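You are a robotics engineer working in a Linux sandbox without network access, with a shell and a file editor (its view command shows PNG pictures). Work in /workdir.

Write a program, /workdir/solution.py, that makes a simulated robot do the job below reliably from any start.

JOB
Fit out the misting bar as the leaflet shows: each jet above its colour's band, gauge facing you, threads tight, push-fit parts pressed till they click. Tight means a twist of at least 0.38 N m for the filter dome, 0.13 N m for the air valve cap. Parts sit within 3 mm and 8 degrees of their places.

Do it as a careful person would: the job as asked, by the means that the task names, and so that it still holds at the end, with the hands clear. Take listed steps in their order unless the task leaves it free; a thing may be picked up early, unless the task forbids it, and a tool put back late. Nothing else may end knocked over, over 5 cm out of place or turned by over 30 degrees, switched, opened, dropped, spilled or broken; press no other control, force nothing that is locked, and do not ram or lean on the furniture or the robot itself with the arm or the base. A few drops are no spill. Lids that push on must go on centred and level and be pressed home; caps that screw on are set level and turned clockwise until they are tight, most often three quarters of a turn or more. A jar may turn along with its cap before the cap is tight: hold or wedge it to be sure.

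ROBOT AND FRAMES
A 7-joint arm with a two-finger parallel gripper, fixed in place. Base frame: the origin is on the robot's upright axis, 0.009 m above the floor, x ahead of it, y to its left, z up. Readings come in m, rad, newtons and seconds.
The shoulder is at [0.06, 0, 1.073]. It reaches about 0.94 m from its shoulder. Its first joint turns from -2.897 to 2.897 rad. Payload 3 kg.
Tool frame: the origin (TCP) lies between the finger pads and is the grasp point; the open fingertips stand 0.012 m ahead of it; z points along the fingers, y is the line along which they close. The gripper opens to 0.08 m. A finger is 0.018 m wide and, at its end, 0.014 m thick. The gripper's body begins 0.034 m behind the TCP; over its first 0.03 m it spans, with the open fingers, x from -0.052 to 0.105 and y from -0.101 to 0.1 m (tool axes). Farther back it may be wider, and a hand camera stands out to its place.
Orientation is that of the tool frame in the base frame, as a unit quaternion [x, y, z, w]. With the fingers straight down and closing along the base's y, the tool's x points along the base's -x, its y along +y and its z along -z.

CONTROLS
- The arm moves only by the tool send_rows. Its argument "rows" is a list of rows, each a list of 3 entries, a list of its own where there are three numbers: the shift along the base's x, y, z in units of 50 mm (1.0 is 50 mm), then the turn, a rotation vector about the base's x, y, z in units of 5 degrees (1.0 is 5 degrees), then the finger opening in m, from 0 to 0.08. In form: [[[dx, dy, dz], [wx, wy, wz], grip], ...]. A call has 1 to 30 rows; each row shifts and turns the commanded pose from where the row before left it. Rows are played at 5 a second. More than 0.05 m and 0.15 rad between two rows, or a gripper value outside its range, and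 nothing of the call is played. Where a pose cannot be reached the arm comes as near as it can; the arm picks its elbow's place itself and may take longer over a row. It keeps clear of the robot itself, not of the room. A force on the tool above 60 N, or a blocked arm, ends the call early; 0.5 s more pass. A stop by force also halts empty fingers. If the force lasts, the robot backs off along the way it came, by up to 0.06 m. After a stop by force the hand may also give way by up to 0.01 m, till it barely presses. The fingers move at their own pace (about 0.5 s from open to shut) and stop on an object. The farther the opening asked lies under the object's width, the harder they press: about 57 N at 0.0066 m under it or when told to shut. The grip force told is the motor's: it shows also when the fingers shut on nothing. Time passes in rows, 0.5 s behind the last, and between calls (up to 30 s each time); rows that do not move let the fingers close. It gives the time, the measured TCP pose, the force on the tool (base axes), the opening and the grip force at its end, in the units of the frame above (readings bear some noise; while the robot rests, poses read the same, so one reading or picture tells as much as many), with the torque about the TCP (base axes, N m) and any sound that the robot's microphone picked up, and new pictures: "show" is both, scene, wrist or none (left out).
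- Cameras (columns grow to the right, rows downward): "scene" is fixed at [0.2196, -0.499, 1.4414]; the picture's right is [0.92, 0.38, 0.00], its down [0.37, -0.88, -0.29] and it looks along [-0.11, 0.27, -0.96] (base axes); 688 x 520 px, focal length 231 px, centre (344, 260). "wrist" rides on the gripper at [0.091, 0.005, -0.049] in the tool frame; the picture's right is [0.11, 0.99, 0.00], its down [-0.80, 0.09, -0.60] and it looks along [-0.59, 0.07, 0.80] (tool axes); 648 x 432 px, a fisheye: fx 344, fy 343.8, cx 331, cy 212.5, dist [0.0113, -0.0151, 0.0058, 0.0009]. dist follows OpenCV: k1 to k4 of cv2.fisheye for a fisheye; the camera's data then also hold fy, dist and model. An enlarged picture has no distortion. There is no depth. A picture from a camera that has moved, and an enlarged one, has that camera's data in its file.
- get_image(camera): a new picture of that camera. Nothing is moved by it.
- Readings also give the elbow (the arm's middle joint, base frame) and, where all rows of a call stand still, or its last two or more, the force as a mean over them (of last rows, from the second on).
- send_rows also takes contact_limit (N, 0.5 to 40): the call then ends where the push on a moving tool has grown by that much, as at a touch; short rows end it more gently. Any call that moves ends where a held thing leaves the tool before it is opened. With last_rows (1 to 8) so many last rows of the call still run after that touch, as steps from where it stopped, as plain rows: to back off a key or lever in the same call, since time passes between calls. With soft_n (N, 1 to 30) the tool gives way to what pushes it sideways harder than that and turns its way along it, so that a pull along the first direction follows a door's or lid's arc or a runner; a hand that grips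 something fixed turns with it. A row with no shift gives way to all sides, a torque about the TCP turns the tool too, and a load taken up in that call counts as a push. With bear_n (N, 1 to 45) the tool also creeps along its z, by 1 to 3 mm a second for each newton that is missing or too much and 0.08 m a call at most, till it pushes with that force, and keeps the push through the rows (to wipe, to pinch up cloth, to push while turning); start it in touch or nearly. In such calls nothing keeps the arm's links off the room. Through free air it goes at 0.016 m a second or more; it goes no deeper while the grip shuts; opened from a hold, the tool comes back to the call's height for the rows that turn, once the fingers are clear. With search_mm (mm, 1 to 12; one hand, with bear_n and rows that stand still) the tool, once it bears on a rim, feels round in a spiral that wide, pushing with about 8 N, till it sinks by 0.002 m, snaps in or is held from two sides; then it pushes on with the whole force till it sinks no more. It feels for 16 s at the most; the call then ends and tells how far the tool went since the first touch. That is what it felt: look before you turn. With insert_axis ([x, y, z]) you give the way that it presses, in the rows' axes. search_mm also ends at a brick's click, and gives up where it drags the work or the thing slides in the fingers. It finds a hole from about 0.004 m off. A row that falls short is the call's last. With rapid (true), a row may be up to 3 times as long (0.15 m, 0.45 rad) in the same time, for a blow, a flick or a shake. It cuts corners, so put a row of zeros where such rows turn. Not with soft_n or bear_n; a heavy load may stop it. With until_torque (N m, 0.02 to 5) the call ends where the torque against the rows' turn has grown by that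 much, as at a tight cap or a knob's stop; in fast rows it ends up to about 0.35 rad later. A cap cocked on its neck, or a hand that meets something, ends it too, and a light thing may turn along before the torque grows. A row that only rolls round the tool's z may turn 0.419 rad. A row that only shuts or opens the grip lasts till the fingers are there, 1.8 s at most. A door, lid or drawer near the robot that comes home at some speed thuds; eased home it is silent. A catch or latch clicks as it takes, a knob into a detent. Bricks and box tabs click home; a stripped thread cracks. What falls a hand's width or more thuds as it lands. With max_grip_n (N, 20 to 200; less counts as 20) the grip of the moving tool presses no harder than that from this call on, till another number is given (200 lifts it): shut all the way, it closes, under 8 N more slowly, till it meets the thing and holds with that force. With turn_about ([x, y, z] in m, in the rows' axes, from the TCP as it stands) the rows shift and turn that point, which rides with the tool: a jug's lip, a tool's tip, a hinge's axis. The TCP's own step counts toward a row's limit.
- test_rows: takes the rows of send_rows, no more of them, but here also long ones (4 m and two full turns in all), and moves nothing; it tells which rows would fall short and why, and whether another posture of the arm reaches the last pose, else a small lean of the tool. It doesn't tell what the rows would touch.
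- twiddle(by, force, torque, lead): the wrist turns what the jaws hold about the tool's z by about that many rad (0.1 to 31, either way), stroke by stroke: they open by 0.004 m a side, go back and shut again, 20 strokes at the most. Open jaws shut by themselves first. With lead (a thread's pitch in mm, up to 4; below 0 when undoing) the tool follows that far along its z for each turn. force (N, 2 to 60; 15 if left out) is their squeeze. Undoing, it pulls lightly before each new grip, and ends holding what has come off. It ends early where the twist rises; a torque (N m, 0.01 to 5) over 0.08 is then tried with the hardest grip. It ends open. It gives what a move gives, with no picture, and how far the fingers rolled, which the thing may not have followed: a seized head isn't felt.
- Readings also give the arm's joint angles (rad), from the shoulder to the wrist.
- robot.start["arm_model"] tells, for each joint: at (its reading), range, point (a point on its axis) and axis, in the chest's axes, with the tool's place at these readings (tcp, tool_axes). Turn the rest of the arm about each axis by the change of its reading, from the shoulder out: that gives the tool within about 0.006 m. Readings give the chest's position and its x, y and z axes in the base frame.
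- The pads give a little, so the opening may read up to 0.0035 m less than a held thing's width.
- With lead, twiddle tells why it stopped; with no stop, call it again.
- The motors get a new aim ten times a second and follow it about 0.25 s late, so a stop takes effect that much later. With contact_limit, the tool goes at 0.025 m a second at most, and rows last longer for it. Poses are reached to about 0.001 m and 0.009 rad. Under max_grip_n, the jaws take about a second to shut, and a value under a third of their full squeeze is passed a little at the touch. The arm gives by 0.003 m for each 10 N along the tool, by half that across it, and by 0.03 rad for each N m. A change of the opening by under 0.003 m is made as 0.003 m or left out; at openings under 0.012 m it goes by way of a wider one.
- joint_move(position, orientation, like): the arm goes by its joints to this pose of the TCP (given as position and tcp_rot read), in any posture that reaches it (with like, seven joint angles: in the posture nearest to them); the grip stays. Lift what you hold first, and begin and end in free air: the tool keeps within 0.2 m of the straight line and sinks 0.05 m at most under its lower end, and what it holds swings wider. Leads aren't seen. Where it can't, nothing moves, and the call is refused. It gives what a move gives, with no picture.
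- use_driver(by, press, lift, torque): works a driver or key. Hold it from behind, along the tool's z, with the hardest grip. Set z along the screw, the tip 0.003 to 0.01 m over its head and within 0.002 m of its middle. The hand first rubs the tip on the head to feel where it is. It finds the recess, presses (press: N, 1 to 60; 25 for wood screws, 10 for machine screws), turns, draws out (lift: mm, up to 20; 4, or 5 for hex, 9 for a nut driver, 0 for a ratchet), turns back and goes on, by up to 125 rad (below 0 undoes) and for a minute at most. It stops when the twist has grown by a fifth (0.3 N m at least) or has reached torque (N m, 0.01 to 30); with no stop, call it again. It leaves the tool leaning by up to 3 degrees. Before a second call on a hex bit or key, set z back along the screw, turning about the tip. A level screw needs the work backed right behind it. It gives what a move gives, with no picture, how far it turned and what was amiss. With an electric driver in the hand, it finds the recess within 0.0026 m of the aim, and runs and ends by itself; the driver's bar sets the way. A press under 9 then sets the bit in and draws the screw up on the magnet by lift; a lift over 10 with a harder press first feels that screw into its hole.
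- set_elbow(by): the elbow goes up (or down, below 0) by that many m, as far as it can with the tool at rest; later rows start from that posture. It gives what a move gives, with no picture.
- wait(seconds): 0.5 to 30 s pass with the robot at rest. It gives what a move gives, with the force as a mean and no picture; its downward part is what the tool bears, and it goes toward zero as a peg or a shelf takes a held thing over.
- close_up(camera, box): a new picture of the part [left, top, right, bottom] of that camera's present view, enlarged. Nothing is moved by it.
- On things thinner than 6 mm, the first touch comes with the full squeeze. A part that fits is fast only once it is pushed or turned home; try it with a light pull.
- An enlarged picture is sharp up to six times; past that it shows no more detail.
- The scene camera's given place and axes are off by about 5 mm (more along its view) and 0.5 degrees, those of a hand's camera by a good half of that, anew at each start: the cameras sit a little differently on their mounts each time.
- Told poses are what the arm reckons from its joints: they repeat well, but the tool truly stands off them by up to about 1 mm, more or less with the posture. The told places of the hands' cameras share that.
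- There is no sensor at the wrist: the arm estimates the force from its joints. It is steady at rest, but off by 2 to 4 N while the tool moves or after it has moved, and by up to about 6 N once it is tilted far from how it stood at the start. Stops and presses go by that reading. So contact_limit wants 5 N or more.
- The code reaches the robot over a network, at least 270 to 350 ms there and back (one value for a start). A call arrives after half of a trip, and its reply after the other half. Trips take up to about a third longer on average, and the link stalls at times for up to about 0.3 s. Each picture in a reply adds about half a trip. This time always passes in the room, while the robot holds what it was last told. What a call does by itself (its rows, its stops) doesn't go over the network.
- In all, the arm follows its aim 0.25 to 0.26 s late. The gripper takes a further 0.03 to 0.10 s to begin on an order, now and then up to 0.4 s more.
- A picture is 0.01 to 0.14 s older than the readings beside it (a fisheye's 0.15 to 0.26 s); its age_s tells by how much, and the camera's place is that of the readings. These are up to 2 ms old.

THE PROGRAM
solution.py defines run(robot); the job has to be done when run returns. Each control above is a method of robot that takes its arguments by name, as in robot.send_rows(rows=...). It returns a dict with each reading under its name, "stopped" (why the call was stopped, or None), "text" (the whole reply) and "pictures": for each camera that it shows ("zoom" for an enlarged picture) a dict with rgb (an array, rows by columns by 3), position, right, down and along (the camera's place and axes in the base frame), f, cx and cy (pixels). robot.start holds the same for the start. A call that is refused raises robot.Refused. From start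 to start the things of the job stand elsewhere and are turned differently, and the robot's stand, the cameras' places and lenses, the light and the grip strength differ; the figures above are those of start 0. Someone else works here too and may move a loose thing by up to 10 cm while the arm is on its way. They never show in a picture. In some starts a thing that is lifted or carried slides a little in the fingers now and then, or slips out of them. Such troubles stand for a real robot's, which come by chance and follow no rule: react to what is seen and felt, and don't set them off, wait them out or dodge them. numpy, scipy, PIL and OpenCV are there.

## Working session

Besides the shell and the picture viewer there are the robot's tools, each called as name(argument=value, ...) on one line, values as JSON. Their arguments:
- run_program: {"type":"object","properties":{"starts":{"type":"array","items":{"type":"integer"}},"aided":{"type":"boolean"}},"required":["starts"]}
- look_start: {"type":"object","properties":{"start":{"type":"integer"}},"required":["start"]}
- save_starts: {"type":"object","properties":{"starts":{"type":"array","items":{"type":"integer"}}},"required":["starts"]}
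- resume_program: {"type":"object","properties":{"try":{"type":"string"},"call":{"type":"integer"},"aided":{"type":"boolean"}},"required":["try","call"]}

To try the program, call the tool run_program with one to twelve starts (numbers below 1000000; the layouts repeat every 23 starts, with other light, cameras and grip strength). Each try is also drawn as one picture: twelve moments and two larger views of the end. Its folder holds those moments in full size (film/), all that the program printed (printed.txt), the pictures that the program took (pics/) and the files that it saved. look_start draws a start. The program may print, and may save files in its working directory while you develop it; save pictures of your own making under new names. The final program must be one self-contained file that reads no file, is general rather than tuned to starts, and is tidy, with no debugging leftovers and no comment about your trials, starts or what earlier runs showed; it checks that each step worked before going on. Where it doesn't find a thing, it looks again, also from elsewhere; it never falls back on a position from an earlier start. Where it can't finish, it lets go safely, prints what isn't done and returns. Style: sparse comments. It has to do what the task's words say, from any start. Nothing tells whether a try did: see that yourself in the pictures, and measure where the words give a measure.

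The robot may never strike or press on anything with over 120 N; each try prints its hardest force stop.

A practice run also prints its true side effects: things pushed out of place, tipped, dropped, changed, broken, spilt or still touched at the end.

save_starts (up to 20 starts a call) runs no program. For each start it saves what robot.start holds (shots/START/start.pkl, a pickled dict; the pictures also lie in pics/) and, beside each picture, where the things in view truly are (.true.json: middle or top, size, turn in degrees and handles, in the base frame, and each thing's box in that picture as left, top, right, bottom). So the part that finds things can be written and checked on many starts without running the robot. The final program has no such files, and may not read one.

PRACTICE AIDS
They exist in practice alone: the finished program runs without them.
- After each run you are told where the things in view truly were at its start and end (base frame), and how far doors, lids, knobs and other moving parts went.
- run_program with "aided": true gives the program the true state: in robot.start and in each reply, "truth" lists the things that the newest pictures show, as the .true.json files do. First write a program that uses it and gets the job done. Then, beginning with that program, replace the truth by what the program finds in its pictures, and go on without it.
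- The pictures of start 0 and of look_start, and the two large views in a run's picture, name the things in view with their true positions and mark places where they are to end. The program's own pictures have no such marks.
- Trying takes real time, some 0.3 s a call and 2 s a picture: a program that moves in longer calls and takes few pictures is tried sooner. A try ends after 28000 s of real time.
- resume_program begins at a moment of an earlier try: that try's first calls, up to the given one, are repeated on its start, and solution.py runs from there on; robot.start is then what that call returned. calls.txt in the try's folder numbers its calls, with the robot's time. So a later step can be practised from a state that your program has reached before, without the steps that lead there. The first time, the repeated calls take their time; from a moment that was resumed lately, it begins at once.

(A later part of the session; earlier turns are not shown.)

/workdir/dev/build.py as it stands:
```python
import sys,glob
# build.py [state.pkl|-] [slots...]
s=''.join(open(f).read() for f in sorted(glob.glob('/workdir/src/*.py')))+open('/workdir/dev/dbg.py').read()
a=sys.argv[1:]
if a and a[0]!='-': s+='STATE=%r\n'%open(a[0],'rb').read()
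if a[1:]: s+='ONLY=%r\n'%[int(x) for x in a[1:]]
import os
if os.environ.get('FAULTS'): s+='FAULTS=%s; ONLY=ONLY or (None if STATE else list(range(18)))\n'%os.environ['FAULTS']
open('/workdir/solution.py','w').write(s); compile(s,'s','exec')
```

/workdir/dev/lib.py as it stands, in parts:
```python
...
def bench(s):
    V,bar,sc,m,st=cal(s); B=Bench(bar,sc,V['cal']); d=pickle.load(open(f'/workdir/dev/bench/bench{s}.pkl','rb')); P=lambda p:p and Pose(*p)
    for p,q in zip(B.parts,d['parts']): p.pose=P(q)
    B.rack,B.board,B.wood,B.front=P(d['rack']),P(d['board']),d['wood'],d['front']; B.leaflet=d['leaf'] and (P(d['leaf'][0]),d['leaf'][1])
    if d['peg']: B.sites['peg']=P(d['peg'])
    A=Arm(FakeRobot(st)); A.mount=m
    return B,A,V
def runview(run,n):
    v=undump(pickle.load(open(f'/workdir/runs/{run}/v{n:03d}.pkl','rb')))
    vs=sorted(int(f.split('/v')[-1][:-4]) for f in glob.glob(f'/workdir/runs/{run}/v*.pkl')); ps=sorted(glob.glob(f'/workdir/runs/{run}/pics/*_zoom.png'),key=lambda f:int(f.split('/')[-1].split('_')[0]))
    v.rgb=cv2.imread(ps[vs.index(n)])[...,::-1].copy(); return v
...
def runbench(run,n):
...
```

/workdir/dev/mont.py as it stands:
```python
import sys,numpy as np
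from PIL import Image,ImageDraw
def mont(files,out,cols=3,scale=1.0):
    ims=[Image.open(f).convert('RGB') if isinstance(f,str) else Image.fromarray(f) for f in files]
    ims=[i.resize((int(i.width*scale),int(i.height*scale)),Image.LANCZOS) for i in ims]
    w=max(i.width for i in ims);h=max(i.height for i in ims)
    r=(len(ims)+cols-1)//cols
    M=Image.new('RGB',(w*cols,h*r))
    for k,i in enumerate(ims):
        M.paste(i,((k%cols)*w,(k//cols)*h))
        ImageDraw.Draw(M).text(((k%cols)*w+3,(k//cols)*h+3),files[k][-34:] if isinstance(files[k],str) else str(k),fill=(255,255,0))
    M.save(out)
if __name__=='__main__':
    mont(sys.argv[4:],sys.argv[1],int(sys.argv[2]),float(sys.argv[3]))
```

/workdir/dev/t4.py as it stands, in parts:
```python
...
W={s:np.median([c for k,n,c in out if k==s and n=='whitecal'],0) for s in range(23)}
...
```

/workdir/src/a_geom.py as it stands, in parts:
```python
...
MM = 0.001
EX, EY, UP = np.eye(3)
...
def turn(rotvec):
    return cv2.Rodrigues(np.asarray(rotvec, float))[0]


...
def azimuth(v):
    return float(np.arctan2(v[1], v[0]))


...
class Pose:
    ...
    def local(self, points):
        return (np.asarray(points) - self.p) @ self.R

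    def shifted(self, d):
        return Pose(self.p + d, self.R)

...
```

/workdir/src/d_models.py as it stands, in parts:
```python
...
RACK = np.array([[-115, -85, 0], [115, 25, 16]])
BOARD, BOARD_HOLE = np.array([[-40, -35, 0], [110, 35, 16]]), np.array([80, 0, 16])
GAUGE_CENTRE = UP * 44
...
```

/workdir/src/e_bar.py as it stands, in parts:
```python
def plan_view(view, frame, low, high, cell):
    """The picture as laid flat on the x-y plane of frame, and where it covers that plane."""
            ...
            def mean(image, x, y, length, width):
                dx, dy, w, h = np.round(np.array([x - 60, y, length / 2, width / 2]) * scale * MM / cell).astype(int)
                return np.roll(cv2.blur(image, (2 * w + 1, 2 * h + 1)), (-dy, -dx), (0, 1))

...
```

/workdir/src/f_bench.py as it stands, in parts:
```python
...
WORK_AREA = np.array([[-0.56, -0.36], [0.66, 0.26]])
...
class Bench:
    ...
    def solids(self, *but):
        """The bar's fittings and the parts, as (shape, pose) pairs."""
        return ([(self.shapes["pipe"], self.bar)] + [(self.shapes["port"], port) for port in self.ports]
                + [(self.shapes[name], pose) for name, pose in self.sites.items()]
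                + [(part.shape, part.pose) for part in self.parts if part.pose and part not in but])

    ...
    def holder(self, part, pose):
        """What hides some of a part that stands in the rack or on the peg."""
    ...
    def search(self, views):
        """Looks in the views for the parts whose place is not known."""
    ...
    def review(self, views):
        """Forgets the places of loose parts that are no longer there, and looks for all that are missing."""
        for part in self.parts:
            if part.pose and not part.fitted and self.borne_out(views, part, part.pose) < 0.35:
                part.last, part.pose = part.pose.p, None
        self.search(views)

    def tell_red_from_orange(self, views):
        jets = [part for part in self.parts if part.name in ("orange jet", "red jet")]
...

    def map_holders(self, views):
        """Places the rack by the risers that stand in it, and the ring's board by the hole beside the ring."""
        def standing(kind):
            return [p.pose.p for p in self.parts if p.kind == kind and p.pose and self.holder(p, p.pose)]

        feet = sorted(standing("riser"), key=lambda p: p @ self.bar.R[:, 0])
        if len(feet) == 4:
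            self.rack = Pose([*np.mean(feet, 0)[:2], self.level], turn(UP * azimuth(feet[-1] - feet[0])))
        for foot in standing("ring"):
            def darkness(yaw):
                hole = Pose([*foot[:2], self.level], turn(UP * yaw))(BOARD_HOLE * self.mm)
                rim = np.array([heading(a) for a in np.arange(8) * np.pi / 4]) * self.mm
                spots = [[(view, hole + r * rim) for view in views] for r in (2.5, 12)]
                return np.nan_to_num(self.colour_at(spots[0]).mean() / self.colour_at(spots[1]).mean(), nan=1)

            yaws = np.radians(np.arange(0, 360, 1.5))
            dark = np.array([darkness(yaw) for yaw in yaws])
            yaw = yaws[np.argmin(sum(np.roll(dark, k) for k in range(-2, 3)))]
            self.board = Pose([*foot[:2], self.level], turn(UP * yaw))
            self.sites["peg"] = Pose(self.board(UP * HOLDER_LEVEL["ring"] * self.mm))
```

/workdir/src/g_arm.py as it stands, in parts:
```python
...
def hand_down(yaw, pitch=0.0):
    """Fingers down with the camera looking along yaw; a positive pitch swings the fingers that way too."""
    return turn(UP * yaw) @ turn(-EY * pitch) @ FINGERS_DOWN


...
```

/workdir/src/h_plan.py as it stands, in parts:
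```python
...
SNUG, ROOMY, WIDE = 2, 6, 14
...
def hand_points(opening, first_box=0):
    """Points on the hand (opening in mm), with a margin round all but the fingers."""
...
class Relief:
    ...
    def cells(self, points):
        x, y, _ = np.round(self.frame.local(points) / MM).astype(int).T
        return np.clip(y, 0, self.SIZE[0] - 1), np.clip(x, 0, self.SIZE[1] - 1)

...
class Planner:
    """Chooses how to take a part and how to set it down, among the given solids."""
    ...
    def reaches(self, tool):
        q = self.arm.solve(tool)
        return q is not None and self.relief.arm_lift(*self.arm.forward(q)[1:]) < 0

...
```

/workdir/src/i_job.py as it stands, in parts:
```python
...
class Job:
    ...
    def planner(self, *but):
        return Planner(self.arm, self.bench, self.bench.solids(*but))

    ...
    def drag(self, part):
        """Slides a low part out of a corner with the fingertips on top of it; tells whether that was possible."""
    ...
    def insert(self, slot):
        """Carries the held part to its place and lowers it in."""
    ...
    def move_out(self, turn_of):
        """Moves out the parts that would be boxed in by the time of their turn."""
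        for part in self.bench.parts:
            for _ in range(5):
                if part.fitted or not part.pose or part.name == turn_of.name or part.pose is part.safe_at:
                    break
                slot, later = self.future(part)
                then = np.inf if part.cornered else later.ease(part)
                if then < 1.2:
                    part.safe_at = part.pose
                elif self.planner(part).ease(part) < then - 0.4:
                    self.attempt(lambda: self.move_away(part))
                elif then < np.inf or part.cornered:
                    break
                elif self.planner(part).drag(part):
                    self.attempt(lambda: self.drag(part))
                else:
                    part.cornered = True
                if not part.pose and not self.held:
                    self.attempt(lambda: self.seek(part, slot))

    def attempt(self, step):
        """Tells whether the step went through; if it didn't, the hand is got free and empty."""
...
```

```bash
cd /workdir && cat > /tmp/r3.py <<'E'
import sys; sys.path.insert(0,'/workdir/dev')
from lib import *
B,A=runbench('054_start145',618)
part=[p for p in B.parts if p.name=='red jet'][0]; P=Planner(A,B,B.solids(part)); pts=part.pose(part.shape.points); m=part.pose(part.shape.middle); top=np.array([*m[:2],pts[:,2].max()]); print(B.bar.local(top))
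for k in range(0,24):
    R=hand_down(k*np.pi/12); o=[]
    for x in (7,-7):
        t=Pose(top-R@[x,0,12]*MM,R); H=hand_points(0); W=t(H); l=P.relief.maps[SNUG][P.relief.cells(W)]+B.level-W[:,2]; o.append((round(l.max()*1e3,1),(H[l.argmax()]*1e3).round(),P.reaches(t)))
    if min(a[0] for a in o)<0: print(k,o)
E
python /tmp/r3.py | sed 's/np.float64//g; s/array//g'; head -30 dev/t4.py; head -20 dev/t5.py
```

```text
[ 0.2616 -0.058   0.0169]
from lib import *
C=pickle.load(open('cal.pkl','rb')); out=[]
KN={'seal ring':'ring','valve float':'float','mesh cartridge':'cartridge','filter dome':'dome','air valve cap':'cap','small pressure gauge':'gauge','mist riser':'riser','mist spreader':'spreader'}
for s in range(23):
    V,_,st=survey(s); p,R,sc,mount=C[s]; bar=Pose(p,R)
    for vs in V.values():
        for v in vs: v.remount(mount)
    a=np.arange(12)*np.pi/6; circ=np.stack([np.cos(a),np.sin(a),0*a],1)
    def col(v,P):
        uv=v.project(P); k=v.inside(uv,3)&~behind_hand(v,P)
        return np.median(sample(v.smooth(.8),uv[k]),0) if k.mean()>.7 else None
    def add(n,P,views):
        for v in views:
            c=col(v,P(v) if callable(P) else P)
            if c is not None: out.append((s,n,c))
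    for i,x in enumerate(PORT_X):
        top=bar(np.array([x,0,56])*MM*sc)
        add('white',top+circ*7*MM*sc,V['survey']); add('whitecal',top+circ*7*MM*sc,V['cal'])
        add('band%d'%i,lambda v:np.array([top+(heading(azimuth(v.cam.p-top)+d)*10.8-UP*7)*MM*sc for d in np.linspace(-.7,.7,7)]),V['cal'])
    add('plate',bar(np.array([[x,33,8] for x in (0,60,100,130)])*MM*sc),V['survey'])
    add('table',bar(np.array([[x,65,0] for x in (0,30,60,100,130)])*MM*sc),V['survey'])
    for t in truth(s):
        n=KN.get(t['name'],t['name']); c=np.array(t['centre']); top=np.array([*c[:2],t['foot_top_z'][1]])
        if n in('ring','cartridge'): P=top+circ*{'ring':24.4,'cartridge':13}[n]*MM*sc
        elif n in('float','cap','spreader'): P=top+circ*6*MM
        elif 'jet' in n or n=='dome' or (n=='gauge' and t['tilt']>45): P=c+circ*3*MM
        else: continue
        add(n,P,V['survey'])
pickle.dump(out,open('col.pkl','wb'))
W={s:np.median([c for k,n,c in out if k==s and n=='whitecal'],0) for s in range(23)}
from lib import *
import warnings; warnings.simplefilter('ignore')
KN={'seal ring':'ring','valve float':'float','mesh cartridge':'cartridge','filter dome':'dome','air valve cap':'cap','small pressure gauge':'gauge','mist riser':'riser','mist spreader':'spreader'}
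def one(s):
    V,bar,sc,m,st=cal(s); t=time.time()
    B=Bench(bar,sc,V['cal']); B.map_top(V['survey']); B.search(V['survey']); B.map_holders(V['survey']); dt=time.time()-t; bad=[]
    for t in truth(s):
        n=KN.get(t['name'],t['name']); 
        if 'block' in n or 'bar' in n: continue
        d=[(norm(p.pose(p.shape.middle)-t['centre']),abs(np.degrees(angle(p.pose.axis,UP))-t['tilt'])) for p in B.parts if p.name==n and p.pose]
        if not d or min(d)[0]>.004 or min(d)[1]>7: bad.append((n,np.round(min(d),3).tolist() if d else None))
    L=B.leaflet
    print(s,"%.0fs"%dt,"missing",[p.name for p in B.parts if not p.pose],'bad',bad,'low',[(p.name,round(float(p.seen[0]),2),round(float(p.seen[2]),2)) for p in B.parts if p.pose and min(p.seen[0],p.seen[2]+.05)<.72],np.array(getattr(B,"marks",())).round(2),flush=True)
    P=lambda p:p and (p.p,p.R)
    pickle.dump(dict(parts=[P(p.pose) for p in B.parts],rack=P(B.rack),board=P(B.board),peg=P(B.sites.get('peg')),leaf=L and (P(L[0]),L[1]),wood=B.wood,front=B.front),open(f'/workdir/dev/bench/bench{s}.pkl','wb'))
    return [draw(p.seen[1],[(p.shape,p.pose)],100) if p.pose else np.zeros((100,100,3),np.uint8) for p in B.parts]
if __name__=='__main__':
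    from multiprocessing import Pool
    cv2.setNumThreads(0)
    r=Pool(2).map(one,[int(a) for a in sys.argv[1:]] or range(23),1); mont(sum(r,[]),'/tmp/a.png',18,1)
```

```bash
cd /workdir && grep -n "def plan_view" -A14 src/*.py; cat > /tmp/e.py <<'E'
import sys; sys.path.insert(0,'/workdir/dev'); from ed import sub
sub('i_job.py',
('''                elif then < np.inf or part.cornered:
                    break
                elif self.planner(part).drag(part):
                    self.attempt(lambda: self.drag(part))
''','''                elif then == np.inf and self.planner(part).drag(part):
                    self.attempt(lambda: self.drag(part))
                elif then < np.inf or part.cornered:
                    break
'''))
E
python /tmp/e.py; cat > /tmp/r4.py <<'E'
import sys; sys.path.insert(0,'/workdir/dev')
from lib import *
ims=[]
for s in range(0,23,2):
    B,A,V=bench(s); cell=2*MM; low,high=RACK[0,:2]*B.mm-0.06,RACK[1,:2]*B.mm+0.06
    plans=[plan_view(v,B.rack.shifted(UP*16*B.mm),low,high,cell) for v in V['survey']]
    m=np.nanmedian([np.where(seen[...,None],rgb,np.nan) for rgb,seen in plans],0)
    ims.append(cv2.resize(np.uint8(np.clip(np.nan_to_num(m)/np.nanmedian(m)*130,0,255)),(262,172)))
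mont(ims,'/tmp/a.png',4,1)
E
python /tmp/r4.py 2>&1 | tail -3
```

```text
src/e_bar.py:1:def plan_view(view, frame, low, high, cell):
src/e_bar.py-2-    """The picture as laid flat on the x-y plane of frame, and where it covers that plane."""
src/e_bar.py-3-    x, y = np.meshgrid(np.arange(low[0], high[0], cell), np.arange(low[1], high[1], cell))
src/e_bar.py-4-    points = frame(np.stack([x, y, 0 * x], -1))
src/e_bar.py-5-    uv = view.project(points)
src/e_bar.py-6-    seen = view.inside(uv, 1) & (unit(points - view.cam.p) @ view.cam.axis > 0.45)
src/e_bar.py-7-    seen[seen] = ~behind_hand(view, points[seen])
src/e_bar.py-8-    coarse = cell > 2.5 * (view.cam.p[2] - frame.p[2]) / view.f[0]
src/e_bar.py-9-    return sample(view.smooth(1.5 if coarse else 0.8), uv), seen
src/e_bar.py-10-
src/e_bar.py-11-
src/e_bar.py-12-def spot_bar(view):
src/e_bar.py-13-    """The best match for the bar (a pale pipe with two black fittings on a grey plate): score and pose."""
src/e_bar.py-14-    cell, low, high = 4 * MM, np.array([-0.9, 0.25]), (0.9, 1.0)
src/e_bar.py-15-    best = (0.0, None)
```

View /tmp/a.png

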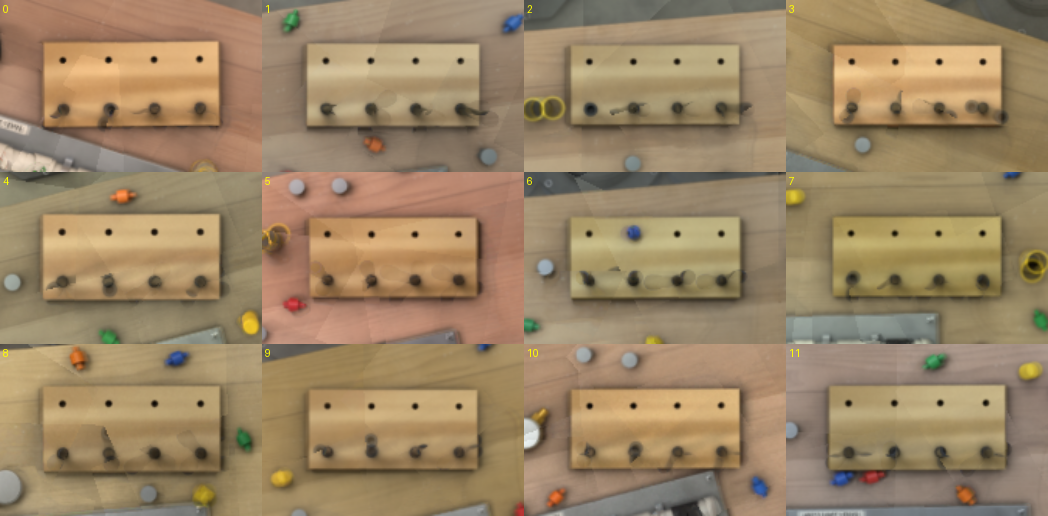

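```bash
cd /workdir && cat > /tmp/e.py <<'E'
import sys; sys.path.insert(0,'/workdir/dev'); from ed import sub
sub('d_models.py',('''BOARD, BOARD_HOLE''','''RACK_HOLES = np.array([[x, y, 0] for x in (-90, -30, 30, 90) for y in (0, -64)])
BOARD, BOARD_HOLE'''))
sub('f_bench.py',
('''                part.last, part.pose = part.pose.p, None
        self.search(views)
''','''                part.last, part.pose = part.pose.p, None
        self.find_rack(views)
        self.search(views)
'''),
('''    def map_holders(self''','''    def find_rack(self, views):
        """Places the rack by its holes, unless it stands where it did."""
        cell, (low, high) = 2 * MM, WORK_AREA
        pits, covered, best = 0, 0.3, (0.15 * len(RACK_HOLES), None)
        for rgb, seen in (plan_view(view, self.bar.shifted(UP * RACK[1, 2] * self.mm), low, high, cell) for view in views):
            grey = rgb.mean(2) + 0.01
            pits, covered = pits + seen * (1 - grey / cv2.morphologyEx(grey, cv2.MORPH_CLOSE, np.ones((7, 7)))), covered + seen
        pits = cv2.GaussianBlur(pits / covered, (0, 0), 1) - cv2.GaussianBlur(pits / covered, (0, 0), 5) * 3
        for R in (turn(UP * yaw) for yaw in np.radians(np.arange(-90, 90))):
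            holes = np.round(RACK_HOLES * self.mm @ R.T / cell).astype(int)
            _, score, _, spot = cv2.minMaxLoc(sum(np.roll(pits, (-y, -x), (0, 1)) for x, y, _ in holes))
            best = max(best, (score, self.bar * Pose([*(low + cell * np.array(spot)), 0], R)), key=lambda b: b[0])
        self.score = best
        if best[1] and (not self.rack or np.abs(best[1](RACK * self.mm) - self.rack(RACK * self.mm)).max() > 4 * MM):
            self.rack = best[1]

    def map_holders(self'''),
('''azimuth(feet[-1] - feet[0])))
''','''azimuth(feet[-1] - feet[0])))
        else:
            self.find_rack(views)
'''))
E
python /tmp/e.py; cat > /tmp/r4.py <<'E'
import sys; sys.path.insert(0,'/workdir/dev')
from lib import *
for s in range(0,23):
    B,A,V=bench(s); old=B.rack; t=time.time(); B.find_rack(V['survey']); sc,po=B.score
    print(s,round(sc/8,2),po and (np.abs(po(RACK*B.mm)-old(RACK*B.mm)).max()*1e3).round(1),end='; ')
print(time.time()-t)
run='054_start153'; B,A=runbench(run,657); B.find_rack([runview(run,n) for n in range(643,658,2)]); print(B.score[0]/8,B.rack(RACK.mean(0)*B.mm),np.degrees(azimuth(B.rack.R[:,0])))
E
python /tmp/r4.py 2>&1 | tail -3
```

```text
0 0.2 58.3; 1 0.17 52.1; 2 0.19 63.1; 3 0.17 2.8; 4 0.19 50.1; 5 0.17 59.9; 6 0.18 57.8; 7 0.19 54.2; 8 0.18 63.2; 9 0.18 51.1; 10 0.17 54.5; 11 0.18 57.2; 12 0.15 None; 13 0.17 50.2; 14 0.2 0.3; 15 0.16 47.1; 16 0.18 50.1; 17 0.19 54.6; 18 0.18 50.4; 19 0.17 51.7; 20 0.15 None; 21 0.16 45.8; 22 0.18 50.4; 0.4851996898651123
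0.4146510816128509 [0.4825 0.3214 0.7506] -37.90700739175909
```

```bash
cd /workdir && cat > /tmp/e.py <<'E'
import sys; sys.path.insert(0,'/workdir/dev'); from ed import sub
sub('f_bench.py',
('''        self.find_rack(views)
        self.search(views)
''','''        self.search(views)
        self.find_rack(views)
'''),
('''(0, 0), 5) * 3
''','''(0, 0), 5) * 3
        for foot in self.standing("riser"):
            cv2.circle(pits, np.round((self.bar.local(foot)[:2] - low) / cell).astype(int).tolist(), 1, 0.4, -1)
'''),
("(0.15 * len(RACK_HOLES), None)","(0.25 * len(RACK_HOLES), None)"),
('''        def standing(kind):
            return [p.pose.p for p in self.parts if p.kind == kind and p.pose and self.holder(p, p.pose)]

''',''),
('''    def find_rack(self''','''    def standing(self, kind):
        return [part.pose.p for part in self.parts if part.kind == kind and part.pose and self.holder(part, part.pose)]

    def find_rack(self'''),
('sorted(standing(','sorted(self.standing('),('in standing("ring")','in self.standing("ring")'))
E
python /tmp/e.py; python /tmp/r4.py 2>&1 | tail -3; cd dev; cp -r bench /tmp/bench_old; time python t5.py 2>&1 | cut -c1-200
```

```text
0 0.4 1.6; 1 0.4 0.5; 2 0.38 1.8; 3 0.39 2.8; 4 0.4 1.7; 5 0.39 2.0; 6 0.4 0.8; 7 0.41 1.3; 8 0.39 1.2; 9 0.39 1.2; 10 0.41 1.4; 11 0.38 1.5; 12 0.33 1.5; 13 0.37 3.2; 14 0.33 2.8; 15 0.37 2.7; 16 0.38 2.2; 17 0.4 1.6; 18 0.4 1.4; 19 0.33 1.6; 20 0.34 2.2; 21 0.39 0.3; 22 0.41 3.0; 0.4596869945526123
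0.4146510816128509 [0.4825 0.3214 0.7506] -37.90700739175909
1 6s missing [] bad [] low [('cartridge', 0.69, 1.0)] [0.98 0.01]
2 11s missing [] bad [] low [] [0.97 0.  ]
0 23s missing ['gauge'] bad [('gauge', None)] low [] []
4 5s missing [] bad [] low [] [0.94 0.  ]
3 14s missing [] bad [] low [] [0.99 0.  ]
6 5s missing [] bad [('orange jet', [0.001, 7.105])] low [] [0.98 0.02]
5 10s missing [] bad [] low [] [-0.44  0.  ]
7 5s missing [] bad [] low [] [1.   0.01]
8 5s missing [] bad [] low [] [0.97 0.  ]
9 5s missing [] bad [] low [] [0.92 0.01]
10 5s missing [] bad [] low [] [0.99 0.  ]
12 5s missing [] bad [('orange jet', [0.002, 9.148])] low [] [0.99 0.  ]
11 16s missing [] bad [] low [] [0.98 0.  ]
13 11s missing [] bad [] low [('riser', 0.72, 1.0)] [0.97 0.  ]
15 5s missing [] bad [] low [] [0.97 0.02]
14 13s missing [] bad [] low [('gauge', 0.85, 0.66), ('riser', 0.67, 0.68)] [1. 0.]
16 7s missing [] bad [('orange jet', [0.002, 8.103])] low [] [0.97 0.01]
17 7s missing [] bad [] low [] [0.92 0.01]
18 8s missing [] bad [] low [] [0.94 0.01]
19 5s missing [] bad [] low [] [0.97 0.01]
20 5s missing [] bad [('cap', [0.004, 1.875]), ('gauge', [0.005, 1.338])] low [('gauge', 0.84, 0.65)] [0.96 0.02]
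21 6s missing [] bad [] low [] [0.98 0.01]
22 19s missing [] bad [('gauge', [0.005, 1.998])] low [('gauge', 0.65, 0.63), ('riser', 0.71, 0.71)] [0.99 0.  ]
real	1m52.849s
user	3m23.687s
sys	0m2.181s
```

```bash
cd /workdir && cp /tmp/bench_old/* dev/bench/ && python dev/build.py -
```

```text
(no output)
```

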